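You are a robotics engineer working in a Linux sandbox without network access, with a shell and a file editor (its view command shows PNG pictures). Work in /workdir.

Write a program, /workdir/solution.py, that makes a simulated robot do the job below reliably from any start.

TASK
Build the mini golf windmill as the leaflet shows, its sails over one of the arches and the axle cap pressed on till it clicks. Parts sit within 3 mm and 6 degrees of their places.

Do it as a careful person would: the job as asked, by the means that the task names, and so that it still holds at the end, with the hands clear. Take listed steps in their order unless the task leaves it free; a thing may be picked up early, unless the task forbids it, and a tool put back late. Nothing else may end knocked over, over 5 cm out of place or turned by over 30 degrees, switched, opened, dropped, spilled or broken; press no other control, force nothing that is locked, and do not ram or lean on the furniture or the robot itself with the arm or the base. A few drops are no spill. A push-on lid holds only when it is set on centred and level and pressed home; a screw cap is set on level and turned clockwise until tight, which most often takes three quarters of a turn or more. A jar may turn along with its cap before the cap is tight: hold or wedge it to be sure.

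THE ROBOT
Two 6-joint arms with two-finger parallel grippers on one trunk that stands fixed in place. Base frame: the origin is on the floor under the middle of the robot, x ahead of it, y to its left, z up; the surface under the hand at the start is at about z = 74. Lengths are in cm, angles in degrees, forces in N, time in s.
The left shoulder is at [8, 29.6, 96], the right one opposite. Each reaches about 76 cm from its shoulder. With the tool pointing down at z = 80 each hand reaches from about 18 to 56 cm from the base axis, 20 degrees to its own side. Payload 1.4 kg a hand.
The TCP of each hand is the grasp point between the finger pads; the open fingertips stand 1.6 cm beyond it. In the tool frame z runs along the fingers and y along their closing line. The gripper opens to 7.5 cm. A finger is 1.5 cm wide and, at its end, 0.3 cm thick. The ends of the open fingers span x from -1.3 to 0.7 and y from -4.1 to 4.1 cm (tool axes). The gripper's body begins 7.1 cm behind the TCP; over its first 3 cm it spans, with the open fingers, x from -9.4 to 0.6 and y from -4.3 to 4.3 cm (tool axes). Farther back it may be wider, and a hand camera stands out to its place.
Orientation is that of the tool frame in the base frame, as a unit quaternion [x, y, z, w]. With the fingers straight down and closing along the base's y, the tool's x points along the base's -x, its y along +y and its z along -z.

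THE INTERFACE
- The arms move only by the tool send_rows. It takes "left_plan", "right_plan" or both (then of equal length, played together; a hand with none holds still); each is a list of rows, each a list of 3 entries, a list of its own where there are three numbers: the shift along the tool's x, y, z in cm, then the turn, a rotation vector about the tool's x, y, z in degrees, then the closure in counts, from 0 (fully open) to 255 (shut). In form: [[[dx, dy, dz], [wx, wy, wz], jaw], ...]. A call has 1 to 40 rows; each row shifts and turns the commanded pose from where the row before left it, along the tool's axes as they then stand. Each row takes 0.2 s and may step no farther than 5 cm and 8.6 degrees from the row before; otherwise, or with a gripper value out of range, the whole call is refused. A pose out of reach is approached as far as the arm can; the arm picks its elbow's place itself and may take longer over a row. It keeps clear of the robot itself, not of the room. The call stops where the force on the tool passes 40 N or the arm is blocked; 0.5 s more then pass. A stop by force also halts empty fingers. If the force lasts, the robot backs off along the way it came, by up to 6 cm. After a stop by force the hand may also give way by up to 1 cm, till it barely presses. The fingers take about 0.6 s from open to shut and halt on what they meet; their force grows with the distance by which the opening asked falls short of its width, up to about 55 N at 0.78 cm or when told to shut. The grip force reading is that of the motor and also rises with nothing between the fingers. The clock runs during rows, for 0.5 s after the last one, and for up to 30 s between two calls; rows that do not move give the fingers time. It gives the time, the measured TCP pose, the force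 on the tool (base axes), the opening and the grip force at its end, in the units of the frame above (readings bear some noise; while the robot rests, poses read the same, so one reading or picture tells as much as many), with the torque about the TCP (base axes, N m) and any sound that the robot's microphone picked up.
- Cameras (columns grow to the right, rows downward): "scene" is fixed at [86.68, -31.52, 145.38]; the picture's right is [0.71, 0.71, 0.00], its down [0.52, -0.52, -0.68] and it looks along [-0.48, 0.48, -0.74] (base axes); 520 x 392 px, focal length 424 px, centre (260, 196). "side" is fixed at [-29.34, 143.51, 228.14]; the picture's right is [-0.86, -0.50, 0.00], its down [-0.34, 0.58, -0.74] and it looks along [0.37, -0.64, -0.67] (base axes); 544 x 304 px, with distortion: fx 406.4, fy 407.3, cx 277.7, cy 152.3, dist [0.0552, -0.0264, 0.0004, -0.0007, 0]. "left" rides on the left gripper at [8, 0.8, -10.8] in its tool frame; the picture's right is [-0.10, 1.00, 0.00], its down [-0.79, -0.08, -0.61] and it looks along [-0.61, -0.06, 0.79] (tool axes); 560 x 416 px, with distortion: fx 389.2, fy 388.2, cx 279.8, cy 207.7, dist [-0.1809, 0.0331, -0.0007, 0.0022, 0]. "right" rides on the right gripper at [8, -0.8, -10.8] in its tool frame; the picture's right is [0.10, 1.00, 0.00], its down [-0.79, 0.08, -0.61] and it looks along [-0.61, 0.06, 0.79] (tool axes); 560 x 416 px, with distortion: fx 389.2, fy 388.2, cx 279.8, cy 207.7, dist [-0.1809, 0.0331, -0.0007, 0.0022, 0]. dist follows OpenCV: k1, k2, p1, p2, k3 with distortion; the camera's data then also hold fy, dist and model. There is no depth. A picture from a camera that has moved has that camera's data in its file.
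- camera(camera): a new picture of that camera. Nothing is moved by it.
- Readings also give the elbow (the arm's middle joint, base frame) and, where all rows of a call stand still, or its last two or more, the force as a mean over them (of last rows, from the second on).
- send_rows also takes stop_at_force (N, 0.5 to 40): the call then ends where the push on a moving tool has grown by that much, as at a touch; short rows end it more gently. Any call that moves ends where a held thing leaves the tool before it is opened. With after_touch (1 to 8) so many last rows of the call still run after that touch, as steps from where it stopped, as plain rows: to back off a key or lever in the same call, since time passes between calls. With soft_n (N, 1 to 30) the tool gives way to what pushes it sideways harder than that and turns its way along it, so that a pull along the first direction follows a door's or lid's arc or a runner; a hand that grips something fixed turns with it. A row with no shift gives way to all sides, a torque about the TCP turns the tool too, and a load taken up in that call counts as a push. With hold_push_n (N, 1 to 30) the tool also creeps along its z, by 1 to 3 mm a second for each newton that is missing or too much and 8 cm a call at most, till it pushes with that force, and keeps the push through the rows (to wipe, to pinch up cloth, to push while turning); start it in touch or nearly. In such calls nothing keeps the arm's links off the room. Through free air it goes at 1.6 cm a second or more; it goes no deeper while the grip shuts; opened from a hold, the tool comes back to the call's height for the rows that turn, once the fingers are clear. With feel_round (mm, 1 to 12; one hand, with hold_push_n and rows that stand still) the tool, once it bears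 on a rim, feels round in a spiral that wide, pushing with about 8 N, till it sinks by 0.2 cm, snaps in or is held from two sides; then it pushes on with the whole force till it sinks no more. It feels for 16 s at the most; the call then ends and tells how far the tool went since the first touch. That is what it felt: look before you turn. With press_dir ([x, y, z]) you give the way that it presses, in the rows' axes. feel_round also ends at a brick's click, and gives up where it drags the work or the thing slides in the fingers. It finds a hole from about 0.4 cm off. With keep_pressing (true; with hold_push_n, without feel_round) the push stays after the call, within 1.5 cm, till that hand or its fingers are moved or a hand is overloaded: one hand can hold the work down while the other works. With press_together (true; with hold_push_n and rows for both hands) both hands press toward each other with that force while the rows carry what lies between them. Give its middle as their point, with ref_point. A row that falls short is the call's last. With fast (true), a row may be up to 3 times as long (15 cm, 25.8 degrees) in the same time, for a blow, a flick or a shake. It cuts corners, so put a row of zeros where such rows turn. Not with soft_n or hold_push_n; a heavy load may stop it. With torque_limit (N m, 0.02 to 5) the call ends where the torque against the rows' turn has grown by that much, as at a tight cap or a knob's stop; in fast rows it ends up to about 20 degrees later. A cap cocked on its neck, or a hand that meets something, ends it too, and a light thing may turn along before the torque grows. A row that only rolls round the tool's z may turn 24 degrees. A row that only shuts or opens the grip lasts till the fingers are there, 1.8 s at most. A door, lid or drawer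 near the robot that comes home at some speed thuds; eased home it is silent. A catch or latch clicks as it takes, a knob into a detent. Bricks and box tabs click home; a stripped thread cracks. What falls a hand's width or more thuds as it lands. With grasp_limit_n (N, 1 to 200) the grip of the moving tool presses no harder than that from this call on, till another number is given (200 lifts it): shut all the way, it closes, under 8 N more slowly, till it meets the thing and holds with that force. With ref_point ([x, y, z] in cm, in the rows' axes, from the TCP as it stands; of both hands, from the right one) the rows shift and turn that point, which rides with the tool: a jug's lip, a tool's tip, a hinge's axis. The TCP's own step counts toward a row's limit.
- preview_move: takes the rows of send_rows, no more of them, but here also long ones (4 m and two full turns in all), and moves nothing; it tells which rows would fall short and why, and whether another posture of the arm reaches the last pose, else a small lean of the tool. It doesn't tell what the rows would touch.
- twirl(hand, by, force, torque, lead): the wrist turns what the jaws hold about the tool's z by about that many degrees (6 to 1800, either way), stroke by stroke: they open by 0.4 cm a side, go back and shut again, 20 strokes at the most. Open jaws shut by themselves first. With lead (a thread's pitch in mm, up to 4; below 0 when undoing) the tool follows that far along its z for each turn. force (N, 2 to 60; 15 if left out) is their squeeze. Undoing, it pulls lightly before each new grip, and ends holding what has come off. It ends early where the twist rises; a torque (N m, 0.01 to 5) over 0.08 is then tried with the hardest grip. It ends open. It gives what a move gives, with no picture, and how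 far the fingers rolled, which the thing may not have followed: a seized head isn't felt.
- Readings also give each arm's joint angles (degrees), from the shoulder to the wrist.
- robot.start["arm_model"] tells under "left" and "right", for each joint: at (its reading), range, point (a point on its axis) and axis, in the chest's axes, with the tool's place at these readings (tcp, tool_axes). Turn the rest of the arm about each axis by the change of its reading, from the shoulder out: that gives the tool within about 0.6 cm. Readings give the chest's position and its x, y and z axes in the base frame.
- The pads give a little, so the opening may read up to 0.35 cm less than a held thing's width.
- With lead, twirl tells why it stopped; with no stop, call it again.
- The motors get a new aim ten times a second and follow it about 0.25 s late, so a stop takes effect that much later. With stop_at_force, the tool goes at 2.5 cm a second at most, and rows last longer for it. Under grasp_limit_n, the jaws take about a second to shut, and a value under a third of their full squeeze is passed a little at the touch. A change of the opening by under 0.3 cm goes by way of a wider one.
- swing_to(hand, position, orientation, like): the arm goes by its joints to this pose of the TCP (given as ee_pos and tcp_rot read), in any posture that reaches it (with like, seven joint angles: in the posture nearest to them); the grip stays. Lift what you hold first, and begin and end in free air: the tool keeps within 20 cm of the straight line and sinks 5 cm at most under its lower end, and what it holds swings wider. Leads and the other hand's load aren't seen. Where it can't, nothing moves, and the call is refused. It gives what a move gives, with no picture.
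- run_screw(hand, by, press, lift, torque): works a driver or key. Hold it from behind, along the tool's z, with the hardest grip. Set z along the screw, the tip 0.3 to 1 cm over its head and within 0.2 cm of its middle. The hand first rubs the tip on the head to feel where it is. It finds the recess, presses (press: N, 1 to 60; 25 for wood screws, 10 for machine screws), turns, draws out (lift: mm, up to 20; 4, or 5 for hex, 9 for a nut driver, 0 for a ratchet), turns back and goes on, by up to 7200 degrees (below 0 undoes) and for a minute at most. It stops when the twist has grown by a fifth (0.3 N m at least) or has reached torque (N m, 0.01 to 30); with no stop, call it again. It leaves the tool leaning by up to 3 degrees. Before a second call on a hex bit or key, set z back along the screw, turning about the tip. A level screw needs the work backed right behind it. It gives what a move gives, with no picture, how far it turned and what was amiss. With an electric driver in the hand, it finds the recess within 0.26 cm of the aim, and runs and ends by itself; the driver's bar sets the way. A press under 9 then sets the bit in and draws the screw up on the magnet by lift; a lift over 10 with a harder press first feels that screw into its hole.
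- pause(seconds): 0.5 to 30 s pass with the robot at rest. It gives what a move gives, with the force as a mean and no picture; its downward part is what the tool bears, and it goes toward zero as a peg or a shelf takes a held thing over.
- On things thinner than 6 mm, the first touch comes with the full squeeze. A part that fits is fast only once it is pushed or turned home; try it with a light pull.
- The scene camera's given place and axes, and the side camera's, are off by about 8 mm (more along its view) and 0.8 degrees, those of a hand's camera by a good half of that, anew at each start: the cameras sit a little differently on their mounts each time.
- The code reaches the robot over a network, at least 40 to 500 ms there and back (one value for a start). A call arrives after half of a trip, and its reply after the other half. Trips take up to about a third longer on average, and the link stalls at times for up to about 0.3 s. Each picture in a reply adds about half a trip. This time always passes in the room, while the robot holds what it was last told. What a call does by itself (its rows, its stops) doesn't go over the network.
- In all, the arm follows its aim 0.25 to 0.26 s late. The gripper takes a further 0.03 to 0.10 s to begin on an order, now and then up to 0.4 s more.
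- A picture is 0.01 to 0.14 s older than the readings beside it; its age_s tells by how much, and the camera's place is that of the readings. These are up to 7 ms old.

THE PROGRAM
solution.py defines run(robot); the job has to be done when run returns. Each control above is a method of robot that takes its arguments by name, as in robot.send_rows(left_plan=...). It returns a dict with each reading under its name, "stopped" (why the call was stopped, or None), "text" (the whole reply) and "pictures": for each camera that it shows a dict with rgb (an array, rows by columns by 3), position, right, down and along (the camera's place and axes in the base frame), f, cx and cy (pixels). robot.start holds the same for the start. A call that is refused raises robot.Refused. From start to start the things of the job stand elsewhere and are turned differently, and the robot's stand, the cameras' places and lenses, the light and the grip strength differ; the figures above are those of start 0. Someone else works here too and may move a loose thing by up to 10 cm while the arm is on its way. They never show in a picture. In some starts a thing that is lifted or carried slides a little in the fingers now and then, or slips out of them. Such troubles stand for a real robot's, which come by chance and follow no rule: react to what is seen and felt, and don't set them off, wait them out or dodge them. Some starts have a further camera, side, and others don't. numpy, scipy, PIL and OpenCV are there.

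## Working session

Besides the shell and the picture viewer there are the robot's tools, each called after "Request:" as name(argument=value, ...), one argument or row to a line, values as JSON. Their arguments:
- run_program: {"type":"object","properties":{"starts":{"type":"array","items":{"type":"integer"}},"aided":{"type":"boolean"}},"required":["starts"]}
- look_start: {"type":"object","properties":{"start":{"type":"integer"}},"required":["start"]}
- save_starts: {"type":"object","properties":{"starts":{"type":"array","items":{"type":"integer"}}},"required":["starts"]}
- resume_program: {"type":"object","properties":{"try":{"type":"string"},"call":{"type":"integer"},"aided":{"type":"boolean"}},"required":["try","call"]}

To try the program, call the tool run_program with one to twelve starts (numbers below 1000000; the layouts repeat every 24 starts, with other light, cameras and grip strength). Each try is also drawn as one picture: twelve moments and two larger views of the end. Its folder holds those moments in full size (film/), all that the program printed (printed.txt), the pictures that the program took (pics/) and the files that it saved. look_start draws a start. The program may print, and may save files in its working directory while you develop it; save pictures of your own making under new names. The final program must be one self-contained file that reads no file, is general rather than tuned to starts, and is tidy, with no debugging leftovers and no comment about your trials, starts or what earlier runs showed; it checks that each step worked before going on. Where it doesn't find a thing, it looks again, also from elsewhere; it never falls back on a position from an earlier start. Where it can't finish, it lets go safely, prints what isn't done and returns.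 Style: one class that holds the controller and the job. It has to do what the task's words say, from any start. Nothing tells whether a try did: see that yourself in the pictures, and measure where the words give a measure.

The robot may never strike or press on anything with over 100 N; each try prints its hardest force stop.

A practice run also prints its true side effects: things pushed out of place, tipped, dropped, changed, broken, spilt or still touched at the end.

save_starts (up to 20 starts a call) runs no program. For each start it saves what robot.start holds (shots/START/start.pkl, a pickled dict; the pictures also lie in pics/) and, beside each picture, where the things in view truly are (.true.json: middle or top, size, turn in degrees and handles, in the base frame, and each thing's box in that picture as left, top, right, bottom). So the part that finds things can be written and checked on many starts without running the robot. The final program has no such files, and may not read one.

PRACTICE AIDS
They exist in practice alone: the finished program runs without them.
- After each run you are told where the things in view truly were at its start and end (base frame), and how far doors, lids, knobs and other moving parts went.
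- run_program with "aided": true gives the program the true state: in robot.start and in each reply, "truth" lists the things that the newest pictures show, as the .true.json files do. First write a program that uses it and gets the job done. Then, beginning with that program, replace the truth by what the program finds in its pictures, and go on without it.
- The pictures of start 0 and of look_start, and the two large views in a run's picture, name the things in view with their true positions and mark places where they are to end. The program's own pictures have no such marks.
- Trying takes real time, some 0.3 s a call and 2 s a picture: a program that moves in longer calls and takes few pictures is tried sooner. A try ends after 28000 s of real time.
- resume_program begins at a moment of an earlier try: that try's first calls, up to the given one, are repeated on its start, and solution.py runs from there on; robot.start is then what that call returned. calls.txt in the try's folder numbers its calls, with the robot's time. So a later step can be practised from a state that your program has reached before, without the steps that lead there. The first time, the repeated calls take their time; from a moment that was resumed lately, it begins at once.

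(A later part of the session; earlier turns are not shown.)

```bash
cd /workdir && cat src/g_parts.py; cat src/h_class.py | head -330
```

```text
# ---------------------------------------------------------------- the leaflet's steps

SQUEEZE = {"plain wall": 30, "arched wall": 30, "deck": 30, "tube": 8, "head": 12, "spacer": 12,
           "sails": 15, "cap": 20}  # N
AT_REST = spread(0.05, 0.4)  # how well the pose of an undisturbed thing is known
# How much a thing may shift (cm) and turn (degrees) unnoticed between two looks, in its own axes.
PLAY = {"base": ([0.03, 0.03, 0.003], [0.02, 0.02, 0.3]), "tube": (0.03, [0.3, 0.3, 0]),
        "head": (0.03, [0.3, 0.3, 0.8]), "sails": (0.05, [0.8, 0.8, 1.5])}
HAND_OVER = 4.0  # the cost of passing a part from hand to hand


def spins(count):
    return pose(R=turn(Z, np.arange(count) * 360 / count))


def pinches(point, closing, width, tilts, cost=0.0, floor=None, down=-Z):
    """Grasps of a point along the closing line, the fingers tilted about that line: the tool's
    pose in the part's frame, the width and a cost. With `floor`, the fingertips reach that level."""
    grasps = []
    for z, y in itertools.product(turn(closing, np.array(tilts)) @ down, (closing, -closing)):
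        R = axes_of(np.cross(y, z), y, z)
        T = pose(point - R @ PAD, R)
        if floor is not None:
            T = shifted(T, down * (floor * down[2] - (apply(T, FINGER_TIP) @ down).max()))
        grasps.append((T, width, cost))
    return grasps


def backstops(side):
    """Poses of the shut fingers behind the head's back edge on this side, level with the axle."""
    tools = []
    for angle in (0, 10, 20):
        normal = turn(Z, side * angle) @ X
        point = np.array([2.5, side * 2.48, AXLE_Z]) + 0.68 * normal
        tools += pinches(point, normal, 0, np.arange(-100, 101, 10), 0.01 * abs(angle - 5))
    return [(T @ pose(0.8 * Z), width, cost) for T, width, cost in tools if T[1, 2] * side < -0.75]


def make_body(name, kind, T=None, **fields):
    return Record(name=name, kind=kind, shape=SHAPES[kind], T=T, cov=AT_REST, share=0.0, expected=0.0,
                  riders=[], lost=T is None, **{"on": None, "done": False, **fields})


def make_part(name, kind, grasps, twins, rests, on, seat, gates, tip, push, rack=None):
    """A part that goes, along its own -z, to `seat` in the frame of the body `on`.

    `twins` are the turns that leave it the same, `rests` the ways it can lie loose, `gates` the
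    distances from the seat at which it has to find an opening, `tip` the level of its leading end,
    `push` the force that seats it, and `rack` its place in the board's racks, if it has one.
    """
    fitting = [(T, width, cost + 0.6 * min(1, 1 + T[2, 2])) for T, width, cost in grasps
               if distance(apply(T, hand_cloud(width + 0.5)[0]), SHAPES[kind].hulls).min() > 0.05]
    poses, widths, costs = map(np.array, zip(*fitting))
    # An arched wall slides home by itself, so an arm at the end of its reach may let it go short of
    # its seat, and leaning toward the robot as far as the slots allow.
    early = [(1.2, 0, 0.7), (2.2, 3, 1.1), (2.7, 6.5, 1.6), (3.1, 10, 2.3)]
    releases = [(0, 0, 0)] + early * (kind == "arched wall")
    return make_body(name, kind, None if rack is None else pose(rack), grasps=poses, widths=widths,
                     costs=costs, twins=twins, round=len(twins) > 2, rests=rests, on=on, seat=seat,
                     ends=spins(24) if kind == "sails" else twins,
                     gates=gates, tip=Z * tip, push=push, origin=None, steady=False, short=0, slant=pose(),
                     releases=[(short, pose(4 * Z, turn(Y, -lean)) @ pose(-4 * Z), cost)
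                               for short, lean, cost in releases])


def make_kit():
    """The robot's stand, the board, the base, and the parts in the leaflet's order."""
    all_round, steep = np.arange(-180, 180, 10), np.arange(-60, 61, 10)
    flips = pose(R=turn(X, np.array([0, 180])))
    either_end = (flips[:, None] @ spins(24)).reshape(-1, 4, 4)
    on_side, upside_down = turn(X, 90), turn(X, 180)
    plain = [grasp for x, z, cost in [(0, 6.2, 0), (1.8, 6.2, 0.1), (4, 6.4, 0.4), (3.6, 2.5, 0.3)]
             for grasp in pinches([x, 0, z], Y, 0.6, all_round, cost)]
    arched = [grasp for y, z, cost in [(0, 6.4, 0), (0, 6.9, 0.2), (2.2, 6.9, 0.3), (4.9, 6.7, 0.7)]
              for grasp in pinches([0, y, z], X, 0.6, np.arange(-111, 112, 3), cost)]
    arched += pinches([0, 4.5, 3], X, 0.6, all_round, 0.3)
    deck = [grasp for R in turn(Z, np.arange(0, 180, 15))
            for grasp in pinches([0, 0, 2], R @ Y, 3.78, steep, floor=0.85)]
    tube = [grasp for z in (1, 2.6) for grasp in pinches([0, 0, z], Y, 4.5, np.arange(0, 101, 10))]
    head = pinches([0, 0, 1.9], Y, 4.96, all_round)
    spacer = pinches([0, 0, 0], Y, 2.4, np.arange(0, 61, 10), floor=-0.5)
    sails = [grasp for R in turn(Z, np.array([47, 57]))  # the hand's camera looks between two sails
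             for grasp in pinches([0, 0, 1], R @ Y, 2.8, np.arange(0, 41, 10), floor=0.8)]
    cap = pinches([0, 0, 1], Y, 2.8, np.arange(0, 41, 10), floor=0.3)

    def on_axle(x):
        return pose([AXLE_ROOT - x, 0, AXLE_Z], turn(Y, -90))

    return [
        make_body("stand", "stand"),
        make_body("board", "board", pose()),
        make_body("base", "base", pose(BASE_ON_BOARD), rests=[EYE], round=False, done=True),
        make_part("first plain wall", "plain wall", plain, spins(2), [on_side], "base",
                  pose(-Y * WALL_Y), [1.1], -1.1, 6, rack=(8, 17, 2.2)),
        make_part("second plain wall", "plain wall", plain, spins(2), [on_side], "base",
                  pose(Y * WALL_Y), [1.1], -1.1, 6, rack=(8, 23, 2.2)),
        make_part("first arched wall", "arched wall", arched, spins(2), [turn(Y, 90)], "base",
                  pose(X * ARCH_X), [7.5, 3.75], 0, 6, rack=(-4.5, 20, 1)),
        make_part("second arched wall", "arched wall", arched, spins(2), [turn(Y, 90)], "base",
                  pose(-X * ARCH_X), [7.5, 3.75], 0, 6, rack=(-10.5, 20, 1)),
        make_part("deck", "deck", deck, spins(2), [EYE], "base",
                  pose(Z * WALL_HEIGHT), [1.2], 0, 6),
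        make_part("tube", "tube", tube, either_end, [EYE, on_side], "deck",
                  pose(Z * 5.1), [2.2], -4.5, 6),
        make_part("head", "head", head, spins(1), [on_side, on_side.T], "tube",
                  pose(Z * 4.5), [2.0], -2.0, 6, rack=(-7.5, 1.5, 3.1)),
        make_part("spacer", "spacer", spacer, either_end, [EYE, on_side], "head",
                  on_axle(0.8), [4.6], -0.8, 0),
        make_part("sails", "sails", sails, spins(4), [EYE, upside_down], "head",
                  on_axle(1.6), [3.0], 0, 0),
        make_part("cap", "cap", cap, spins(24), [EYE, on_side], "head",
                  on_axle(3.6), [1.0], 0, 0),
    ]


# ---------------------------------------------------------------- the job

Trouble = RuntimeError


class WindmillBuilder:
    """Controls both arms and carries out the leaflet's steps."""

    def __init__(self, robot):
        self.robot = robot
        self.rng = np.random.default_rng(0)
        self.arms = {name: make_arm(robot.start, name) for name in ("left", "right")}
        self.fixed = {name: None for name in robot.start["pictures"] if name not in self.arms}
        self.casts, self.stand_margin, self.clicked, self.setbacks = {}, 0.0, False, 0
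        self.bodies = {body.name: body for body in make_kit()}
        self.stand, self.board, self.base, *self.parts = self.bodies.values()
        self.read(robot.start)

    # ------------------------------------------------------------ moving

    def other(self, arm):
        return self.arms["left" if arm.name == "right" else "right"]

    def read(self, reply):
        self.reply = reply
        for sound in re.findall(r"snap|click|pop", reply.get("heard") or ""):
            self.clicked = sound != "pop" and self.bodies["sails"].done
        for arm in self.arms.values():
            R = Rotation.from_quat(reply[arm.name + "_tcp_rot"]).as_matrix()
            set_motors(arm, solve(arm, inv(arm.chest) @ pose(reply[arm.name + "_ee_pos"], R)))
            arm.width, arm.force = reply[arm.name + "_width"], np.array(reply[arm.name + "_wrist_force"])

    @staticmethod
    def rows(arm, commands):
        """Rows of tool steps for these commands, rounded as the robot rounds them, and their sum."""
        aim, rows = arm.aim, []
        for T in frames(arm, commands)[:, 6]:
            step = inv(aim) @ T
            shift, spin = step[:3, 3].round(2), np.degrees(rotvec(step)).round(2)
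            rows.append([shift.tolist(), spin.tolist(), arm.jaw])
            aim = aim @ pose(shift, rot(np.radians(spin)))
        return rows, aim

    def send(self, *plans, **options):
        """Sends each arm, in pairs of arm and commands, through its commands for the motors."""
        for start in range(0, len(plans[1]), 40):
            for arm, commands in zip(plans[::2], plans[1::2]):
                low, high = arm.limits + [[DEGREE], [-DEGREE]]
                chunk = np.clip(commands[start:start + 40], np.maximum(low, [-9, -9, 18 * DEGREE, -9, -9, -9]), high)
                options[arm.name + "_plan"], aim = self.rows(arm, chunk)
                arm.in_step, arm.aim, arm.command = False, aim, chunk[-1]
            self.read(self.robot.send_rows(**options))
            self.log("send", arm.name, len(chunk), "lag", (arm.command - arm.motors) / DEGREE, "F", arm.force, "w", arm.width, self.reply["stopped"], lvl=2)  #dbg
            if self.reply["stopped"]:
                raise Trouble(f"a move was stopped: {self.reply['stopped']}")
            for arm in plans[::2]:
                arm.in_step = True

    def follow(self, arm, commands):
        """Sends commands that nothing should resist, and checks that the arm has got there."""
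        self.send(arm, commands)
        miss = gap(arm.aim, frames(arm, arm.motors)[6])
        if norm(miss[:3]) > 1.5 or norm(miss[3:]) > 4 * DEGREE:
            self.get_in_step(arm)
            raise Trouble(f"the {arm.name} arm fell short")

    def get_in_step(self, arm):
        """Gives the arm a command in absolute terms, from which later rows are counted."""
        arm.command, arm.aim = arm.motors, frames(arm, arm.motors)[6]
        T = arm.chest @ arm.aim
        self.read(self.robot.swing_to(hand=arm.name, position=T[:3, 3].tolist(),
                                      orientation=Rotation.from_matrix(T[:3, :3]).as_quat().tolist()))
        arm.in_step = True

    def glide(self, arm, goal, speed=4.0):
        """Moves the tool along a straight line, at so many cm a second."""
        d = gap(goal, arm.tool)
        count = int(max(norm(d[:3]) / (0.2 * speed), norm(d[3:]) / (3 * DEGREE))) + 1
        path = joints_for(arm, nudge(arm.tool, np.linspace(0, d, count + 1)[1:]))
        if not np.isfinite(path).all():
            raise Trouble("the straight way is out of reach")
        lag = np.clip(arm.command - arm.motors, -DEGREE, DEGREE)
        self.follow(arm, np.array([motors_for(arm, q) for q in path]) + lag)

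    def creep(self, arm, goal, point, way, step=0.3, within=np.inf, steer=0.6):
        """Moves a point of the tool to its goal in short steps along `way`, and steers it onto its
        line with the three large joints, which stick least. It ends `within` so much of that line.
        False if the way was barred."""
        goal, arm.way_out = goal @ pose(point), -way
        for _ in range(40):
            miss = gap(goal, arm.tool @ pose(point))
            ahead, aside = miss[:3] @ way, across(miss[:3], way)
            J = jacobian(arm, arm.q, apply(arm.tool, point))
            lag = J @ (arm.command - arm.motors)
            self.log("  creep", dg(miss), "lag", dg(lag), arm.force, lvl=2)  #dbg
            if lag[:3] @ way > 1.1 or (lag[:3] @ way > 0.4 and -arm.force @ way > 7):
                return False
            if ahead < 0.07 and norm(aside) < within:
                break
            within += 0.005 * (ahead < 0.07)
            stride = np.clip(ahead if within > 1 else 0.6 * ahead, 0, max(step, 0.25 * ahead))
            spin = limited(lag[3:] + 0.4 * miss[3:], 1.5 * DEGREE) - lag[3:]
            spin *= ahead > 0.5 and norm(miss[3:]) > 0.4 * DEGREE
            sideways = across(lag[:3], way)
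            sideways = limited(sideways + limited(steer * aside, 0.15 + 0.1 * ahead), DEGREE * norm(J[:3, 1])) - sideways
            change = np.linalg.solve(J, np.r_[way * stride, spin])
            change[:3] += np.linalg.solve(J[:3, :3], sideways)
            self.send(arm, np.linspace(arm.command, arm.command + change, 2 + int(stride / 0.5))[1:])
        return True

    def grip(self, arm, width, **options):
        arm.jaw = int(np.clip(255 * (1 - width / OPENING), 0, 255))
        self.send(arm, np.array([arm.command] * 2), **options)

    def open(self, arm, width=OPENING):
        """Sets the empty fingers to this width, where they have room for it."""
        self.back_off(arm)
        if abs(arm.width - min(width, OPENING)) > 0.15:
            self.grip(arm, width)

    # ------------------------------------------------------------ planning moves

    def obstacles(self, *without):
        """The table, the leaflet's easel and every thing whose place is known."""
        hulls = [box((-99, 99), (-99, 99), (-50, 0)),
                 box((0, 30), (-25, 25), (-20, 32)) @ inv(pose(17 * X, turn(Y, 28.8))),
                 hulls_of(self.stand)[0] - [0, 0, 0, self.stand_margin]]
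        held = [arm.held for arm in self.arms.values()]
        return hulls + [h for body in self.bodies.values()
                        if body.T is not None and body not in held + list(without) for h in hulls_of(body)]

    @staticmethod
    def clutter():
        """The table beyond the board's ends, where other things may lie."""
        heap = np.array([[x, y, z] for x in (-15, 35) for y, z in ((29, 0), (29, 2), (35, 8), (70, 8))])
        return [hull(heap), hull(heap * [1, -1, 1])]

    def load(self, arm):
        points = apply(arm.grip, arm.held.shape.points) if arm.held else np.zeros((0, 3))
        return points[::len(points) // 120 + 1]

    def route(self, arm, goal):
        """Postures between which the arm can go to the goal in straight lines of its joints."""
        other = self.other(arm)
        hulls = self.obstacles() + self.clutter() + arm_hulls(other, other.q, other.width)

        def room(q):
            return clearance(arm, q, arm.width, hulls, self.load(arm))[0]

        nodes = ends = np.array([arm.q, goal])
        room_at_ends = room(ends)

        @functools.cache
        def clear(i, k):
            line = np.linspace(nodes[i], nodes[k], int(norm(nodes[k] - nodes[i]) / (2 * DEGREE)) + 3)
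            need = (room_at_ends - 0.1 + 5 * norm(line[:, None] - ends, axis=2)).min(1).clip(None, 1.8)
            return all((room(line[some]) > need[some]).all() for some in (slice(1, None, 5), slice(None)))

        if clear(0, 1):
            return [goal]
        middles = tool_at(arm, arm.q + self.rng.uniform(-0.3, 1.3, (300, 1)).clip(0, 1) * (goal - arm.q))
        sizes = self.rng.uniform(0.3, 1.1, (300, 1))
        vias = joints_for(arm, shifted(middles, sizes * self.rng.normal([-3, 0, 9], [7, 8, 6], (300, 3))))
        vias = vias + sizes ** 3 * self.rng.normal(0, [0, 0, 0, 0.3, 0.3, 0.3], vias.shape)
        vias = vias[strain(arm, vias) < 0.7 + strain(arm, ends).clip(None, 1).max()]
        nodes = np.vstack([ends, vias[room(vias) > 2.2][:100]])
        lengths = (norm((nodes[:, None] - nodes) * [2, 2, 2, 1, 1, 0.5], axis=2) + 0.3)
        for _ in range(400):
            before, path = dijkstra(lengths, indices=0, return_predecessors=True)[1], [1]
            while path[0] > 0:
                path.insert(0, before[path[0]])
            if path[0] < 0:
                break
            blocked = next((edge for edge in zip(path, path[1:]) if not clear(*sorted(edge))), None)
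            if not blocked:
                return list(nodes[path[1:]])
            lengths[blocked] = lengths[blocked[::-1]] = np.inf
        if other.held or self.is_withdrawn(other) or np.array_equal(goal, arm.home):
            raise Trouble(f"the {arm.name} arm has no free way")
        self.withdraw(other)
        return self.route(arm, goal)

    def travel(self, arm, goal):
        """Goes to a posture through free air."""
        if not np.isfinite(goal).all():
            raise Trouble(f"the {arm.name} arm's goal is out of reach")
        self.back_off(arm)
        stops, path = [arm.q] + self.route(arm, goal), []
        for a, b in zip(stops, stops[1:]):
            poses = tool_at(arm, np.linspace(a, b, 11))
            steps = inv(poses[:-1]) @ poses[1:]
            count = 3 + int(10 * max(norm(steps[:, :3, 3], axis=1).max() / 3.2,
                                     norm(rotvec(steps), axis=1).max() / (6 * DEGREE)))
            pace = np.minimum(3, 1 + np.minimum(np.arange(count), np.arange(count)[::-1])).cumsum()
            path += list(a + np.outer(pace / pace[-1], b - a))
        commands = np.array([motors_for(arm, q) for q in path])
        sketch = self.rows(arm, commands[::-(len(path) // 40 + 1)][::-1])[0]
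        preview = self.robot.preview_move(**{arm.name + "_plan": sketch})
        self.log("travel", arm.name, len(stops) - 1, len(path), goal / DEGREE, tool_at(arm, goal)[:3, 3])  #dbg
        if "every row is in reach" not in preview["text"]:
            self.log(preview["text"][:400], lvl=0)  #dbg
            self.stand_margin += 0.3 * ("robot's body" in preview["text"])
            raise Trouble(f"the {arm.name} arm can't go the planned way")
        self.follow(arm, commands)

    def viewpoint(self, arm, target, prefer, distances=(26, 33), avoid=()):
        """A posture from which the hand's camera sees the target. `prefer` gives a cost for each
        direction from the target to the camera."""
        grid = np.meshgrid(np.arange(0, 360, 20), [10, 22, 35, 50, 65, 80], np.arange(-120, 121, 30), distances)
        azimuth, elevation, roll, away = (g.ravel() + self.rng.uniform(-2, 2, g.size) for g in grid)
        sight = turn(Z, azimuth) @ turn(Y, 90 + elevation) @ turn(Z, roll)
        R, back = sight @ turn(Y, 28), -sight[:, :, 2]
        q = joints_for(arm, pose(target + back * away[:, None] - R @ arm.mount[:3, 3], R))
        cost = strain(arm, q) + prefer(back) + 0.015 * away + 0.08 * np.nan_to_num(norm(q - arm.q, axis=1))
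        best = np.argsort(cost)[:min(600, np.isfinite(cost).sum())]
        if len(best):
            other = self.other(arm)
            hulls = self.obstacles() + arm_hulls(other, other.q, other.width) + list(avoid)
            room = clearance(arm, q[best], arm.width, hulls + self.clutter(), self.load(arm))[0]
            for i in best[room > 3]:
                if not screened(target + back[[i]] * 7, target + back[i] * away[i], hulls)[0]:
                    return q[i]
        raise Trouble(f"the {arm.name} hand has no place to look from")

    # ------------------------------------------------------------ looking

    def known(self):
        return [body for body in self.bodies.values() if not body.lost]

    def holder(self, part):
        return next((arm for arm in self.arms.values() if arm.held is part), None)

    def riders(self, body):
        """The fitted parts that move along with the body."""
        return [rider for part in self.parts if part.done and part.on == body.name
                for rider in [part] + self.riders(part)]

    def picture(self, name):
        view = make_view(name, self.robot.camera(camera=name)["pictures"][name], self.casts.get(name, 0))
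        arm = self.arms.get(name)
        if arm:
            view.T, terms = arm.tool @ arm.mount, camera_terms(arm)
            view.cov = terms @ arm.cov @ terms.T + spread(0.025, 0.09)
        elif self.fixed[name]:
            view.T, view.cov = self.fixed[name].T, self.fixed[name].cov + spread(0.03, 0.02)
        view.screens = [h @ view.T for arm in self.arms.values()
                        for h in arm_hulls(arm, arm.q, arm.width, loaded=False)]
        return view

    def balance(self, view):
        """Takes the camera's colour cast from the board and the green of the base."""
        casts = []
        for colour, top, half in (("board", pose(Z * BOARD_TOP), [14, 26, 0]),
                                  ("green", self.base.T, [6, 9, 0])):
            points = apply(top, 0.01 * Z + self.rng.uniform(-1, 1, (300, 3)) * half)
            points = points[sees(view, points, self.known())]
            if len(points) > 40:
                tones = np.median(sample(view.tones, project(view, points)), 0)
                casts.append(tones - COLOURS[colour][:3])
        if len(casts) == 2:
            self.casts[view.name] = np.mean(casts, 0)
            view.tones -= self.casts[view.name]

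    def calibrate(self, arm, view):
        """Finds how the camera sits on its mount from the outline of the open fingers."""
        own = Record(**{**vars(view), "T": arm.mount, "cov": arm.cov[30:, 30:] + spread(0.04, 0.1),
                        "screens": []})
        before = own.cov
        fingers = Record(name="fingers", shape=finger_shape(arm.side, arm.width), T=pose(),
                         cov=spread(0.002, 0.01))
        fit([own], [fingers], seek=[own])
        self.log("mount", arm.name, round(own.share, 2), dg(gap(own.T, arm.told_mount)))  #dbg
        if own.share > 0.85:
            learn(arm, np.eye(36)[30:], before, gap(own.T, arm.mount), own.cov)
        return own.share > 0.85

    def look(self, *names, seek=()):
        """Takes pictures and fits the cameras, the mill and the held part to them. The things in
        `seek` are fitted too, and may be as far off as their covariances say."""
        self.read(self.robot.pause(seconds=0.5))
        views, bodies, trusted = [self.picture(name) for name in names], self.known(), []
        self.board.cov = spread(0.002, 0.005)
        moving = [body for body in bodies if body.done or body in seek or self.holder(body)]
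        for body in moving:
            body.riders = self.riders(body)
            body.cov = body.cov + spread(*PLAY.get(body.kind, (0.03, 0.3)), body.T)
        priors = [(thing.T, thing.cov) for thing in views + bodies]
        fit(views, bodies, seek=views + list(seek))
        for body, (T, _) in zip(bodies, priors[len(views):]):
            if body is not self.stand and (body not in moving or body.share < 0.5 and body.expected > 5):
                body.T, body.cov = T, AT_REST
        for view, (T, cov) in zip(views, priors):
            self.log("look", view.name, "%.2f of %d" % (view.share, view.expected), dg(gap(view.T, T)), view=view)  #dbg
            if view.share < 0.55 or view.expected < 20:
                view.T, view.cov = T, cov
                continue
            trusted.append(view)
            if view.name not in self.casts:
                self.balance(view)
            if view.name in self.fixed:
                self.fixed[view.name] = view
                continue
            arm = self.arms[view.name]
            held, arm.held = arm.held, None
            learn(arm, camera_terms(arm), cov, gap(view.T, T), view.cov)
            arm.held = held
        for arm in self.arms.values():
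            if arm.held:
                arm.grip = inv(arm.tool) @ arm.held.T
        sails = self.bodies["sails"]
        if sails.done and sails.share < 0.6 and sails.expected > 60:  # they turn freely
            self.recognise(sails, views, sails.T @ spins(48)[:12])
        self.log("   ", " ".join("%s %.2f/%d" % (b.name[:2] + b.kind[:4], b.share, b.expected) for b in bodies if b.expected > 3))  #dbg
        return trusted

    def look_at(self, arm, target, direction=Z, distances=(33, 40)):
        self.open(arm)
        self.travel(arm, self.viewpoint(arm, target, lambda back: 3 * (1 - back @ unit(direction)), distances))
        return self.look(arm.name)

    def ground(self, xy):
        """The height of the table, the board or the block on it under each place."""
        height = np.zeros(len(xy))
        for body in (self.board, self.base):
            local = apply(inv(body.T), np.c_[xy, height])[:, :2]
            for solid in body.shape.solids:
                inside = ((local > solid.outline.min(0)) & (local < solid.outline.max(0))).all(1)
                height[inside] = body.T[2, 3] + solid.high
        return height
```

```bash
cd /workdir && cat src/h_class.py | tail -n +331; cat src/d_kit.py src/e_arm.py; cat dbg.py
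```

```text
    def try_pose(self, part, views, T, cov):
        """Fits a copy of the part to the views, from this pose on."""
        trial, others = make_body("trial", part.kind, T), [body for body in self.known() if body is not part]
        for _ in range(2):
            trial.cov = cov
            fit([Record(**vars(view)) for view in views], [trial], others, seek=[trial])
        trial.share *= trial.expected > 15
        return trial

    def recognise(self, part, views, hints):
        """Searches the views for the part near each of these poses."""
        tried = [self.try_pose(part, views, T, spread([0.3, 0.3, 0.6], 3, T)) for T in hints]
        self.log("hints", part.name, *["| %s %.2f/%d" % (t.T[:3, 3].round(1), t.share, t.expected) for t in tried])  #dbg
        best = max(tried, key=lambda trial: trial.share, default=None)
        if best and best.share > 0.75:
            part.T, part.cov, part.lost = best.T, best.cov, False

    def detect(self, part, views, hints=(), middle=(0, 0), half=(24, 38)):
        """Searches the views for a lost part: at the hinted poses, then in each way that it can lie."""
        self.recognise(part, views, hints)
        others, points = self.known(), part.shape.points
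        centre = (points.min(0) + points.max(0)) / 2
        size = norm(points - centre, axis=1).max()
        margin = np.clip(0.12 * size, 0.22, 0.55)
        xy = np.stack(np.meshgrid(*(m + np.arange(-h, h, 1.5 * margin) for m, h in zip(middle, half))), -1)
        xy = xy.reshape(-1, 2)
        for rest in part.rests:
            if not part.lost:
                break
            height = -((points - centre) @ rest[2]).min()
            spots = np.c_[xy, self.ground(xy) + height]
            free = distance(spots, self.obstacles(part)) > 0.5 * min(height, 1)
            seen = [free & sees(view, spots + 0.5 * height * Z, others) for view in views]
            upright = abs(rest[2, 2]) > 0.9
            period = {"sails": 90, "deck": 180}.get(part.kind, 1) if upright else 360 / (1 + part.round)
            guesses = []
            for R in turn(Z, np.arange(0, period, np.degrees(2 * margin / size))) @ rest:
                total, weight = np.zeros(len(xy)), np.full(len(xy), 0.15)
                for view, here in zip(views, seen):
                    sharpness = np.minimum(1, view.focal[0] / norm(spots[here] - view.T[:3, 3], axis=1) / 10)
                    total[here] += sharpness * resemblance(view, part.shape, R, spots[here] - R @ centre, margin)
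                    weight[here] += sharpness
                scores = total / weight
                guesses += [(scores[i], pose(spots[i] - R @ centre, R)) for i in np.argsort(-scores)[:60]]
            guesses.sort(key=lambda guess: -guess[0])
            tried = []
            for score, T in guesses:
                if len(tried) < 5 and all(norm(apply(T, centre) - apply(t.T, centre)) > 1.5 for t in tried):
                    tried.append(self.try_pose(part, views, T, spread([margin, margin, 0.25], 7)))
                    tried[-1].score = score
                    if tried[-1].share > 0.9 and tried[-1].expected > 30:
                        break
            self.log("detect", part.name, *["| %s %.2f %.2f/%d" % (t.T[:3, 3].round(1), t.score, t.share, t.expected) for t in tried])  #dbg
            best = max(tried, key=lambda trial: trial.share + trial.score)
            if best.share > 0.5 and best.score > 0.2:
                if best.share < 0.88:  # it may lean on something
                    tilts = np.c_[np.zeros((6, 3)), turn(Z, np.arange(6) * 60) @ X * min(0.45, 1.3 / size)]
                    leaning = shifted(nudge(best.T @ pose(centre), tilts), 0.3 * Z) @ pose(-centre)
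                    tried = [self.try_pose(part, views, T, spread(margin, 7)) for T in leaning]
                    best = max(tried + [best], key=lambda trial: trial.share)
                    self.log("leaning", *["| %s %.2f/%d" % (t.T[:3, 3].round(1), t.share, t.expected) for t in tried])  #dbg
                if best.share > 0.8:
                    part.T, part.cov, part.lost = best.T, best.cov, False

    def find_board(self):
        """Lays the world frame on the board as a fixed camera sees it."""
        xy = np.array(list(itertools.product(np.arange(24, 62, 1.3), np.arange(-26, 26, 1.3))))
        spots, turns = np.c_[xy, np.full(len(xy), TABLE)], turn(Z, np.arange(-16, 17, 4))
        views, trials = [self.picture(name) for name in self.fixed], []
        for view in views:
            scores = np.array([resemblance(view, SHAPES["board with base"], R, spots, 1.0) for R in turns])
            best = np.unravel_index(scores.argmax(), scores.shape)
            trial = make_body("board", "board with base", pose(spots[best[1]], turns[best[0]]))
            for _ in range(2):
                trial.cov = spread(1.2, [0.8, 0.8, 2.5])
                racked = [make_body(p.name, p.kind, trial.T @ p.T) for p in self.parts if p.T is not None]
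                fit([Record(**{**vars(view), "cov": spread(0.01, 0.01)})], [trial], racked, seek=[trial])
            self.log("board", view.name, trial.T[:3, 3], rotvec(trial.T) / DEGREE, "%.2f %.2f/%d" % (scores.max(), trial.share, trial.expected))  #dbg
            trials.append(trial)
        best = max(trials, key=lambda trial: (trial.share - 0.5) * trial.expected)
        if best.share < 0.6 or best.expected < 40:
            return False
        world = inv(pose([*best.T[:2, 3], TABLE], rot(Z * rotvec(best.T))))
        for view in views:
            view.T, view.cov = world @ view.T, spread(1.3, 0.8)
            self.fixed[view.name] = view
        self.stand.T, self.stand.cov = world, spread([1.5, 1.5, 0.1], [0.05, 0.05, 0.8])
        for arm in self.arms.values():
            arm.base = world @ arm.base
            set_motors(arm, arm.motors)
        return True

    def scan(self, lean=0.0):
        """Views of the whole work place from all cameras, the hands leaning by chance so much."""
        for arm in self.arms.values():
            self.withdraw(arm)
        views = self.look(*self.fixed, seek=[self.stand])
        for arm in self.arms.values():
            for target, direction in (([2, 10, 0], [-0.3, 0.1, 1]), ([-11, 4, 0], [0.1, 0.3, 1]),
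                                      ([-8, 25, 0], [0, -0.1, 1]), ([9, 24, 0], [-0.6, 0.2, 1])):
                mirror = np.array([1, arm.side, 1])
                seen = self.look_at(arm, target * mirror, direction * mirror + self.rng.normal(0, [lean, lean, 0]))
                if seen and arm.calibrations < 3:
                    arm.calibrations += self.calibrate(arm, seen[0])
                views += seen
            self.withdraw(arm)
        return views

    def survey(self):
        """Finds the board, calibrates both hands on it and finds the loose parts."""
        if not self.find_board():
            raise Trouble("the work board was not found")
        views = self.scan()
        for name in ("sails", "deck", "tube", "cap", "spacer"):
            self.detect(self.bodies[name], views)

    @staticmethod
    def is_withdrawn(arm):
        return norm(arm.q - arm.home) < 8 * DEGREE

    def withdraw(self, arm):
        """Takes the hand up and to its own side."""
        if not self.is_withdrawn(arm):
            self.travel(arm, arm.home)

# ---------------------------------------------------------------- the kit

TABLE = 74.0  # in the robot's base frame
BOARD_HALF, BOARD_TOP = np.array([15.0, 27.0]), 0.6
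BASE_ON_BOARD = np.array([6.5, 0.0, 2.4])  # the middle of the base's top
WALL_HEIGHT, WALL_Y, ARCH_X = 7.5, 3.8, 3.2
AXLE_Z, AXLE_ROOT, AXLE_TIP = 2.0, -2.5, -7.1  # in the head's frame


def block(x, y, half_x, half_y, top):
    outline = mirrored([[half_x - 0.25, -half_y], [half_x, 0.25 - half_y], [half_x, half_y - 0.25],
                        [half_x - 0.25, half_y]])
    return prism(outline + [x, y], BOARD_TOP, top, "z", "wood", smooth=True)


def ring(radius, bore, low, high, colour, inside="hole"):
    marks = [(circle(0, 0, bore, 16 if bore < 1 else 28), inside, end) for end in (-1, 1)]
    return prism(circle(0, 0, radius), low, high, "z", colour, marks=marks, smooth=True)


def base_plate(x, y, top):
    marks = [(rect(x, y + side * WALL_Y, 1.6, 0.33), "hole", 1) for side in (-1, 1)]
    marks.append((rect(x, y, 6.99, 0.15), "any", 1))
    return prism(rect(x, y, 7, 9.5), top - 1.8, top, "z", "green", "wood", marks)


def make_shapes():
    board = [prism(rect(0, 0, *BOARD_HALF), 0, BOARD_TOP, "z", "board"), block(8, 20, 5.5, 6, 2.2),
             block(-7.5, 20, 5.5, 6.2, 2.6), block(-7.5, 1.5, 2.8, 2.8, 3.1)]
    deck_marks = [(rect(0, y, 1.25, 0.37), "any", end) for y in (-WALL_Y, WALL_Y) for end in (-1, 1)]
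    plain = mirrored([[1.35, -1.1], [1.55, -0.9], [1.55, 0], [4.8, 0], [4.8, 7.5], [3.75, 7.5],
                      [3.55, 7.3], [3.55, 3.75], [2.85, 3.75], [2.85, 7.3], [2.65, 7.5], [1.2, 7.5],
                      [1.2, 8.5], [1.0, 8.7]])
    bow = [[2.5 * np.sin(a), 3.2 + 2.5 * np.cos(a)] for a in np.radians([0.1, 30, 60, 90])]
    arch = mirrored(bow + [[2.5, 0], [3.25, 0], [3.45, 0.2], [3.45, 3.78], [4.15, 3.78],
                           [4.15, 0.2], [4.35, 0], [5.4, 0], [5.4, 7.48]])
    blade = np.array([[0.8, -0.73], [8.25, -0.73], [8.25, 2.42], [3.4, 2.04], [0.8, 0.62]])
    blades = [prism(blade @ turn(Z, a)[:2, :2].T, 0, 0.6, "z", "white", "flute")
              for a in (0, 90, 180, 270)]
    gable = [[-2.48, 0], [2.48, 0], [2.48, 3.55], [0, 5.6], [-2.48, 3.55]]
    card = (-0.3, 0.3)
    return {
        "stand": make_shape([prism(rect(0, 0, 16.5, 43), 80, 86, "z", "finger")], 1.5,
                            [box((-16.5, 16.5), (-43, 43), (80, 86)), box((-4, 4), (-4, 4), (0, 156))]),
        "board": make_shape(board, 0.5),
        "board with base": make_shape(board + [base_plate(*BASE_ON_BOARD)], 0.5),
        "base": make_shape([base_plate(0, 0, 0)], 0.5),
        "plain wall": make_shape([prism(plain, *card, "y", "card", "flute")], 0.4,
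                                 [box((-4.8, 4.8), card, (0, 7.5)), box((-1.2, 1.2), card, (7, 8.7)),
                                  box((-1.55, 1.55), card, (-1.1, 1))]),
        "arched wall": make_shape([prism(arch, *card, "x", "red", "flute")], 0.4,
                                  [box(card, (-5.4, 5.4), (5, 7.5)), box(card, (2.5, 5.4), (0, 7)),
                                   box(card, (-5.4, -2.5), (0, 7))]),
        "deck": make_shape([prism(rect(0, 0, 5, 6), 0, 0.6, "z", "card", "flute", deck_marks),
                            prism(circle(0, 0, 1.89), 0.6, 2.4, "z", "cork", smooth=True, rims=(-1,)),
                            prism(circle(0, 0, 1.65), 2.75, 2.8, "z", "cork", smooth=True, rims=(1,))]),
        "tube": make_shape([ring(2.25, 1.93, -4.5, 4.5, "grey", "any")]),
        "head": make_shape([prism(gable, AXLE_ROOT, 2.5, "x", "red"),
                            prism(circle(0, AXLE_Z, 0.4, 12), AXLE_TIP + 0.1, AXLE_ROOT, "x", "wood",
                                  smooth=True),
                            prism(circle(0, 0, 1.89), -1.6, 0, "z", "cork", smooth=True, rims=()),
                            prism(circle(0, 0, 1.65), -2, -1.95, "z", "cork", smooth=True, rims=(-1,))],
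                           0.3),
        "spacer": make_shape([ring(1.2, 0.43, -0.8, 0.8, "cork")], 0.25),
        "sails": make_shape(blades + [ring(1.4, 0.44, 0.6, 1.8, "blue"),
                                      prism(circle(0, 0, 1.1), 0, 0.6, "z", "white", smooth=True,
                                            rims=())]),
        "cap": make_shape([prism(circle(0, 0, 1.4), 0, 1.3, "z", "yellow", smooth=True)], 0.25),
    }


SHAPES = make_shapes()


# ---------------------------------------------------------------- the arms

JOINTS = [0, 1, 3, 4, 5, 6]  # the readings' entries that move
JOINT_AXES = np.array([Z, Y, Y, Y, X, Z])
STIFFNESS = np.array([320.0, 320, 320, 40, 40, 40])  # N m per radian
OPENING = 7.5
PAD = np.array([-0.1, 0, 0.75])  # the middle of the fingertips, in the tool frame

# A finger's cross-sections: tool z, back and front x, and thickness.
FINGER = np.array([[-8, -9.4, 0.9, 2.4], [-6, -9.4, 0.9, 2.4], [-5.3, -6.4, 0.9, 2.3],
                   [-3.4, -4.75, 0.9, 1.45], [-1.5, -2.95, 0.9, 0.62], [0, -1.65, 0.88, 0.42],
                   [1.12, -0.71, 0.86, 0.3], [1.56, 0.45, 0.6, 0.25]])
# The fingers' outlines as the hand's camera sees them, with y counted from the pad.
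FINGER_TIP = [[-0.71, -0.03, 1.12], [0.55, 0.03, 1.54], [0.86, 0.16, 1.15], [0.89, 0.62, -1.56]]
FINGER_LINES = (np.array([[-5.24, 0.23, -4.04]] + FINGER_TIP + [[0.91, 2.31, -5.66]]),
                np.array([[-4.71, 0.19, -3.36]] + FINGER_TIP + [[0.82, 2.23, -5.22]]))
PALM = ((-9.4, 0.9), (-4.5, 4.5), (-10.1, -6.2))


def finger_shape(side, width):
    return make_shape([wire((line + Y * width / 2) * [1, s, 1], np.array([-0.3, s * (0.5 + width / 2), -3]),
                            "finger", unit(X - Z)) for line, s in zip(FINGER_LINES, (-side, side))], 0.15)


def finger_points(levels, width):
    """Points round both fingers' cross-sections at these levels: (finger, level, point, 3)."""
    back, front, thick = (np.interp(levels, FINGER[:, 0], column) for column in FINGER.T[1:])
    one = np.array([[x, width / 2 + y, levels] for x in (back, (back + front) / 2, front)
                    for y in (0 * thick, thick)]).transpose(2, 0, 1)
    return np.array([one, one * [1, -1, 1]])


def make_arm(start, name):
    """An arm's chain from the robot's own model, with its errors still unknown."""
    model = start["arm_model"][name]
    at, limits, points, axes = (np.array(model[key], float)[JOINTS]
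                                for key in ("at", "range", "point", "axis"))
    sign = np.sign(axes[0, 2])
    scale, zero = DEGREE * np.array([sign, 1, 1, 1, sign, sign]), np.array([0, 0, 0, 0, 90, 0])
    arm = Record(name=name, side=-sign, limits=np.sort((limits.T - zero) * scale, 0),
                 links=np.zeros((7, 3)), motors=(at - zero) * scale,
                 home=np.radians([-10 * sign, -5, 100, 62, 0, 0]))
    points[0, 2] = points[1, 2]
    points[4:] = points[4] + axes[4] * ((points[5] - points[4]) @ axes[4])
    steps = np.diff(np.vstack([np.zeros(3), points, model["tcp"]]), axis=0)
    turns = np.concatenate([[EYE], frames(arm, arm.motors)[:6, :3, :3]])
    arm.links = np.einsum("ni,nij->nj", steps, turns)
    arm.chest = pose(start["chest position"], axes_of(*start["chest axes"]))
    tool = pose(start[name + "_ee_pos"], arm.chest[:3, :3] @ axes_of(*model["tool_axes"]))
    arm.told_mount = inv(tool) @ camera_pose(start["pictures"][name])
    # What is estimated: four kinds of joint error, the chest's pose in the world, the camera's mount.
    arm.errors, arm.base, arm.mount = np.zeros((4, 6)), arm.chest, arm.told_mount
    arm.cov = block_diag(np.diag(np.repeat(ERROR_SPREAD, 6) ** 2), spread([1.8, 1.8, 0.5], [0.7, 0.9, 1]),
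                         spread([0.3, 0.3, 0.6], 0.35, arm.mount))
    arm.command, arm.in_step, arm.jaw, arm.width = arm.motors, False, 0, OPENING
    arm.held, arm.grip, arm.way_out, arm.calibrations = None, None, None, 0
    return arm


def frames(arm, q):
    """The poses of the six links and the tool in the chest's frame: (..., 7, 4, 4)."""
    steps = pose(arm.links, rot(np.concatenate([JOINT_AXES * q[..., None], 0 * q[..., None, :3]], -2)))
    return np.stack(list(itertools.accumulate(np.moveaxis(steps, -3, 0), np.matmul)), -3)


def tool_at(arm, q):
    return arm.base @ frames(arm, q)[..., 6, :, :]


def solve(arm, T):
    """Joint angles that put the tool at T in the chest's frame; not a number where none do."""
    x, z = T[..., :3, 0], T[..., :3, 2]
    wrist = T[..., :3, 3] - T[..., :3, :3] @ arm.links[6] - arm.links[0]
    swing = np.arctan2(wrist[..., 1], wrist[..., 0])
    c, s = np.cos(swing), np.sin(swing)

    def in_plane(v):
        return v[..., 2] + 1j * (v[..., 0] * c + v[..., 1] * s)

    _, shoulder, upper, fore, hand = (link[2] + 1j * link[0] for link in arm.links[:5])
    down = np.exp(1j * np.angle(in_plane(z)))
    reach = in_plane(wrist) - shoulder - hand * down
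    cosine = (abs(reach) ** 2 - abs(upper) ** 2 - abs(fore) ** 2) / (2 * abs(upper) * abs(fore))
    elbow = np.arccos(np.where(abs(cosine) < 1, cosine, np.nan)) - np.angle(fore / upper)
    lift = np.angle(reach) - np.angle(upper + fore * np.exp(1j * elbow))
    pitch = np.angle(down * np.exp(-1j * (lift + elbow)))
    sway = np.arctan2(z[..., 0] * s - z[..., 1] * c, abs(in_plane(z)))
    roll = np.arctan2((x[..., 1] * c - x[..., 0] * s) / np.cos(sway), (in_plane(x) / down).imag)
    return np.stack([swing, lift, elbow, pitch, sway, roll], -1)


def joints_for(arm, T):
    return solve(arm, inv(arm.base) @ T)


def jacobian(arm, q, point):
    """The nudge of a pose at this point of the world for a turn of each joint."""
    links = arm.base @ frames(arm, q)[:6]
    axes = np.einsum("nij,nj->ni", links[:, :3, :3], JOINT_AXES)
    return np.c_[np.cross(axes, point - links[:, :3, 3]), axes].T


# A joint's true angle differs from its motor's by an offset, a sag per N m of weight, a play that
# follows the weight's sign, and a rest that holds only near the present posture.
ERROR_SPREAD = np.radians([2.0, 0.3, 0.5, 0.1])


def error_terms(arm, q):
    links = frames(arm, q)
    P = links[:, :3, 3]
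    centres = np.array([P[0], (P[1] + P[2]) / 2, (P[2] + P[3]) / 2, 0.3 * P[3] + 0.7 * P[4],
                        apply(links[5], 3.5 * Z), apply(links[5], 7.6 * Z)])
    weights = np.triu(np.tile([0, 13.7, 9.8, 4.4, 3.9, 6.9], (6, 1)))
    moments = np.cross(weights @ centres - weights.sum(1)[:, None] * P[:6], -Z) / 100
    torque = np.einsum("nij,nj,ni->n", links[:6, :3, :3], JOINT_AXES, moments)
    return np.array([np.ones(6), torque, np.tanh(torque / 0.1), np.ones(6)])


def joint_errors(arm, q):
    return (arm.errors * error_terms(arm, q)).sum(0)


def motors_for(arm, q):
    return q - joint_errors(arm, q - joint_errors(arm, q))


def set_motors(arm, motors):
    """Takes over a reading of the motors and reckons where the arm truly is."""
    keep = np.exp(-norm(motors - arm.motors) / (25 * DEGREE))
    fade = np.r_[np.ones(18), np.full(6, keep), np.ones(12)]
    arm.cov = arm.cov * np.outer(fade, fade) + np.diag(1 - fade ** 2) * ERROR_SPREAD[3] ** 2
    arm.errors[3] *= keep
    arm.motors, arm.q = motors, motors + joint_errors(arm, motors)
    arm.tool = tool_at(arm, arm.q)
    if arm.held:
        arm.held.T = arm.tool @ arm.grip


def camera_terms(arm):
    """How the hand camera's pose follows each of the things that are estimated."""
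    eye = (arm.tool @ arm.mount)[:3, 3]
    J = jacobian(arm, arm.q, eye)
    lever = np.cross(EYE, eye - arm.base[:3, 3]).T
    return np.hstack([J * term for term in error_terms(arm, arm.motors)]
                     + [np.block([[EYE, lever], [0 * EYE, EYE]]), np.kron(np.eye(2), arm.tool[:3, :3])])


def learn(arm, terms, before, moved, after):
    """Kalman step for a camera pose that a fit has moved, its covariance narrowing as given."""
    gain = arm.cov @ terms.T @ inv(before)
    step = gain @ moved
    arm.cov = arm.cov - gain @ (before - after) @ gain.T
    arm.errors = arm.errors + step[:24].reshape(4, 6)
    arm.base, arm.mount = nudge(arm.base, step[24:30]), nudge(arm.mount, step[30:])
    set_motors(arm, arm.motors)


def limbs(arm, q):
    """The arm and the hand's camera as capsules in the world: ends, radius, number of samples."""
    links = arm.base @ frames(arm, q)
    camera = apply(arm.told_mount, -1.2 * Z)

    def at(link, point=np.zeros(3)):
        return links[..., link, :3, :3] @ point + links[..., link, :3, 3]

    return [(at(1), at(2), 4.5, 3), (at(2), at(2, arm.links[3] * X), 4.5, 2),
            (at(2, arm.links[3] * X), at(3), 3.5, 8), (at(3, -Y), at(3, Y), 3.8, 2),
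            (at(4), at(4, -5 * X), 3.6, 3), (at(4), at(5, 5.5 * Z), 3.3, 3),
            (at(5, 3 * Z), at(6, camera), 0.7, 7), (at(6, camera), at(6, camera + 0.1 * X), 1.8, 1)]


def hand_hulls(width):
    levels = finger_points(FINGER[:, 0], width)
    return np.array([hull(finger[i:i + 2].reshape(-1, 3)) for finger in levels
                     for i in range(len(FINGER) - 1)] + [box(*PALM)])


def arm_hulls(arm, q, width, loaded=True):
    hand = list(hand_hulls(width)) + (list(arm.held.shape.hulls @ inv(arm.grip)) if loaded and arm.held else [])
    return list(hand @ inv(tool_at(arm, q))) + [capsule(*limb[:3]) for limb in limbs(arm, q)]


def hand_cloud(width):
    """Points on the gripper in the tool frame, and the room that each needs."""
    fingers = finger_points(np.r_[1.56, 1.12, np.arange(0.6, -3, -0.6), np.arange(-3, -6.5, -1)], width)
    fingers = fingers.reshape(-1, 3)
    palm = list(itertools.product(np.linspace(*PALM[0], 6), np.linspace(*PALM[1], 6), PALM[2]))
    return np.vstack([fingers, palm]), np.r_[0.1 + 0.05 * (1.56 - fingers[:, 2]), np.full(len(palm), 0.6)]


def clearance(arm, q, width, hulls, load=np.zeros((0, 3))):
    """For each posture: the spare room of the whole arm, and of all but its fingertips and load."""
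    hand, needs = hand_cloud(width)
    clouds, needs = [apply(tool_at(arm, q), np.vstack([hand, load]))], [needs, np.zeros(len(load))]
    for a, b, radius, count in limbs(arm, q):
        clouds.append(np.linspace(b, a, count, endpoint=False, axis=1))
        needs.append(np.full(count, radius + 0.4))
    needs = np.concatenate(needs)
    spare = distance(np.concatenate(clouds, 1), hulls) - needs
    return spare.min(1), spare[:, needs > 0.25].min(1)


def hands_apart(grasps, widths, other_grasp, other_width):
    """The spare room between two hands on one part, for each of the first one's grasps."""
    hulls = hand_hulls(other_width + 1.2) @ inv(other_grasp)
    room = np.zeros(grasps.shape[:-2])
    for width in np.unique(widths):
        some, (hand, needs) = np.broadcast_to(widths == width, room.shape), hand_cloud(width + 1)
        room[some] = (distance(apply(grasps[some], hand), hulls) - 2 * needs).min(1)
    return room


def crowding(room):
    return np.where(room > 0, np.exp(-room.clip(0)), np.inf)


def strain(arm, q):
    """A cost that grows near the joints' limits and the stretched elbow; infinite beyond them."""
    motors = np.nan_to_num(q - arm.errors[0], nan=9.0)
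    room = np.minimum(motors - arm.limits[0], arm.limits[1] - motors) / DEGREE
    room[..., 2] = np.minimum(room[..., 2] - 15, (motors[..., 2] / DEGREE - 20) / 2)
    room[..., 4] -= 12
    return np.where(room.min(-1) > 3, np.exp((3 - np.maximum(room, 3)) / 7).sum(-1), np.inf)



import pickle as _pk, time as _tm, os as _os, traceback as _tb
np.set_printoptions(precision=2, suppress=True, linewidth=200)
def dg(d): return np.r_[d[:3], np.degrees(d[3:])]
_L = Record(f=None, t0=_tm.process_time(), n=0, rec=[], truth={}, echo=0, views=[], O=None)
def _log(self, *a, lvl=1, view=None):
    s = " ".join(str(x) for x in a)
    if view is not None:
        _L.views.append((view.call, view.name, view.T, view.cov, np.array(view.screens, np.float32), {b.name: b.T for b in self.known()}, self.casts.get(view.name, 0)))
        s += " #%d" % view.call
    if _L.f: _L.f.write("%d %4d %5.0f %s\n" % (lvl, _L.n, _tm.process_time() - _L.t0, s)); _L.f.flush()
    if lvl <= _L.echo: print(s)
WindmillBuilder.log = _log
_picture = WindmillBuilder.picture
def _pic(self, name):
    v = _picture(self, name); v.call = _L.n; return v
WindmillBuilder.picture = _pic
class _Proxy:
    def __init__(s, r):
        s.r = r; s.start = r.start; s.Refused = r.Refused; _L.rec.append(("start", {}, r.start)); s.note(r.start)
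    def note(s, rep):
        for t in rep.get("truth", []):
            _L.truth.setdefault(t["name"], []).append((_L.n, t))
            if t["name"] == "windmill base" and _L.O is None: _L.O = np.array(t["centre"]) - [6.5, 0, 1.5]
    def __getattr__(s, k):
        def f(**kw):
            _L.n += 1
            try: rep = getattr(s.r, k)(**kw)
            except s.Refused as e:
                _L.rec.append((k, kw, str(e))); raise
            _L.rec.append((k, kw, rep)); s.note(rep)
            for line in rep.get("text", "").split("\n"):
                if k == "send_rows" and not line.startswith(("t:", "left_", "right_", "chest", "left joints", "right joints")): _log(None, "SOUND", line[:300], lvl=0)
            return rep
        return f
def _save(self, tag):
    st = {k: v for k, v in vars(self).items() if k not in ("robot", "views", "reply", "parts", "bodies", "board", "base", "fixed", "stand")}
    fx = {k: Record(T=v.T, cov=v.cov) for k, v in self.fixed.items()}
    _pk.dump((st, fx, {p.name: (p.T, p.cov, p.done, p.lost, getattr(p, 'origin', None)) for p in self.bodies.values()}, _L.O), open("state_%s.pkl" % tag.replace(" ", "_"), "wb"))
    self.log("STATE", tag, "call", _L.n, "t", self.reply["t"])
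def _restore(self, path):
    st, fx, ps, _L.O = _pk.load(open(path, "rb"))
    vars(self).update(st); self.fixed = fx
    self.bodies = {body.name: body for body in make_kit()}
    self.stand, self.board, self.base, *self.parts = self.bodies.values()
    for p in self.bodies.values(): p.T, p.cov, p.done, p.lost, p.origin = ps[p.name]
    for a in self.arms.values():
        if a.held: a.held = self.bodies[a.held.name]
WindmillBuilder.save = _save
def _tru(self, part):
    nm = {"base": "windmill base", "plain wall": "plain mill wall", "arched wall": "arched mill wall", "deck": "mill deck", "tube": "tower tube", "head": "mill head", "spacer": "cork spacer", "sails": "sail cross", "cap": "yellow axle cap"}[part.kind]
    L = [t for n, t in _L.truth.get(nm, []) if n == _L.truth[nm][-1][0]]
    if not L or part.T is None or _L.O is None: return ""
    P = part.shape.points; c = apply(part.T, (P.min(0) + P.max(0)) / 2)
    t = min(L, key=lambda t: norm(t["centre"] - _L.O - c))
    return "est-true %s true %s tilt %s yaw %s" % (c - (t["centre"] - _L.O), t["centre"] - _L.O, t["tilt"], t["yaw"])
WindmillBuilder.tru = _tru
def run(robot):
    _L.f = open("log.txt", "w"); _L.n = 0; _L.rec = []; _L.views = []; _L.truth = {}; _L.O = None; _L.t0 = _tm.process_time()
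    try:
        if RESUME:
            b = WindmillBuilder.__new__(WindmillBuilder); b.robot = _Proxy(robot); b.reply = robot.start; _restore(b, RESUME)
        else: b = WindmillBuilder(_Proxy(robot))
        main(b)
    except Exception:
        s = _tb.format_exc(); print(s[-1200:]); _L.f.write(s)
    finally:
        _pk.dump((_L.rec, _L.views), open("rec.pkl", "wb")); _L.f.close()
RESUME = None
```

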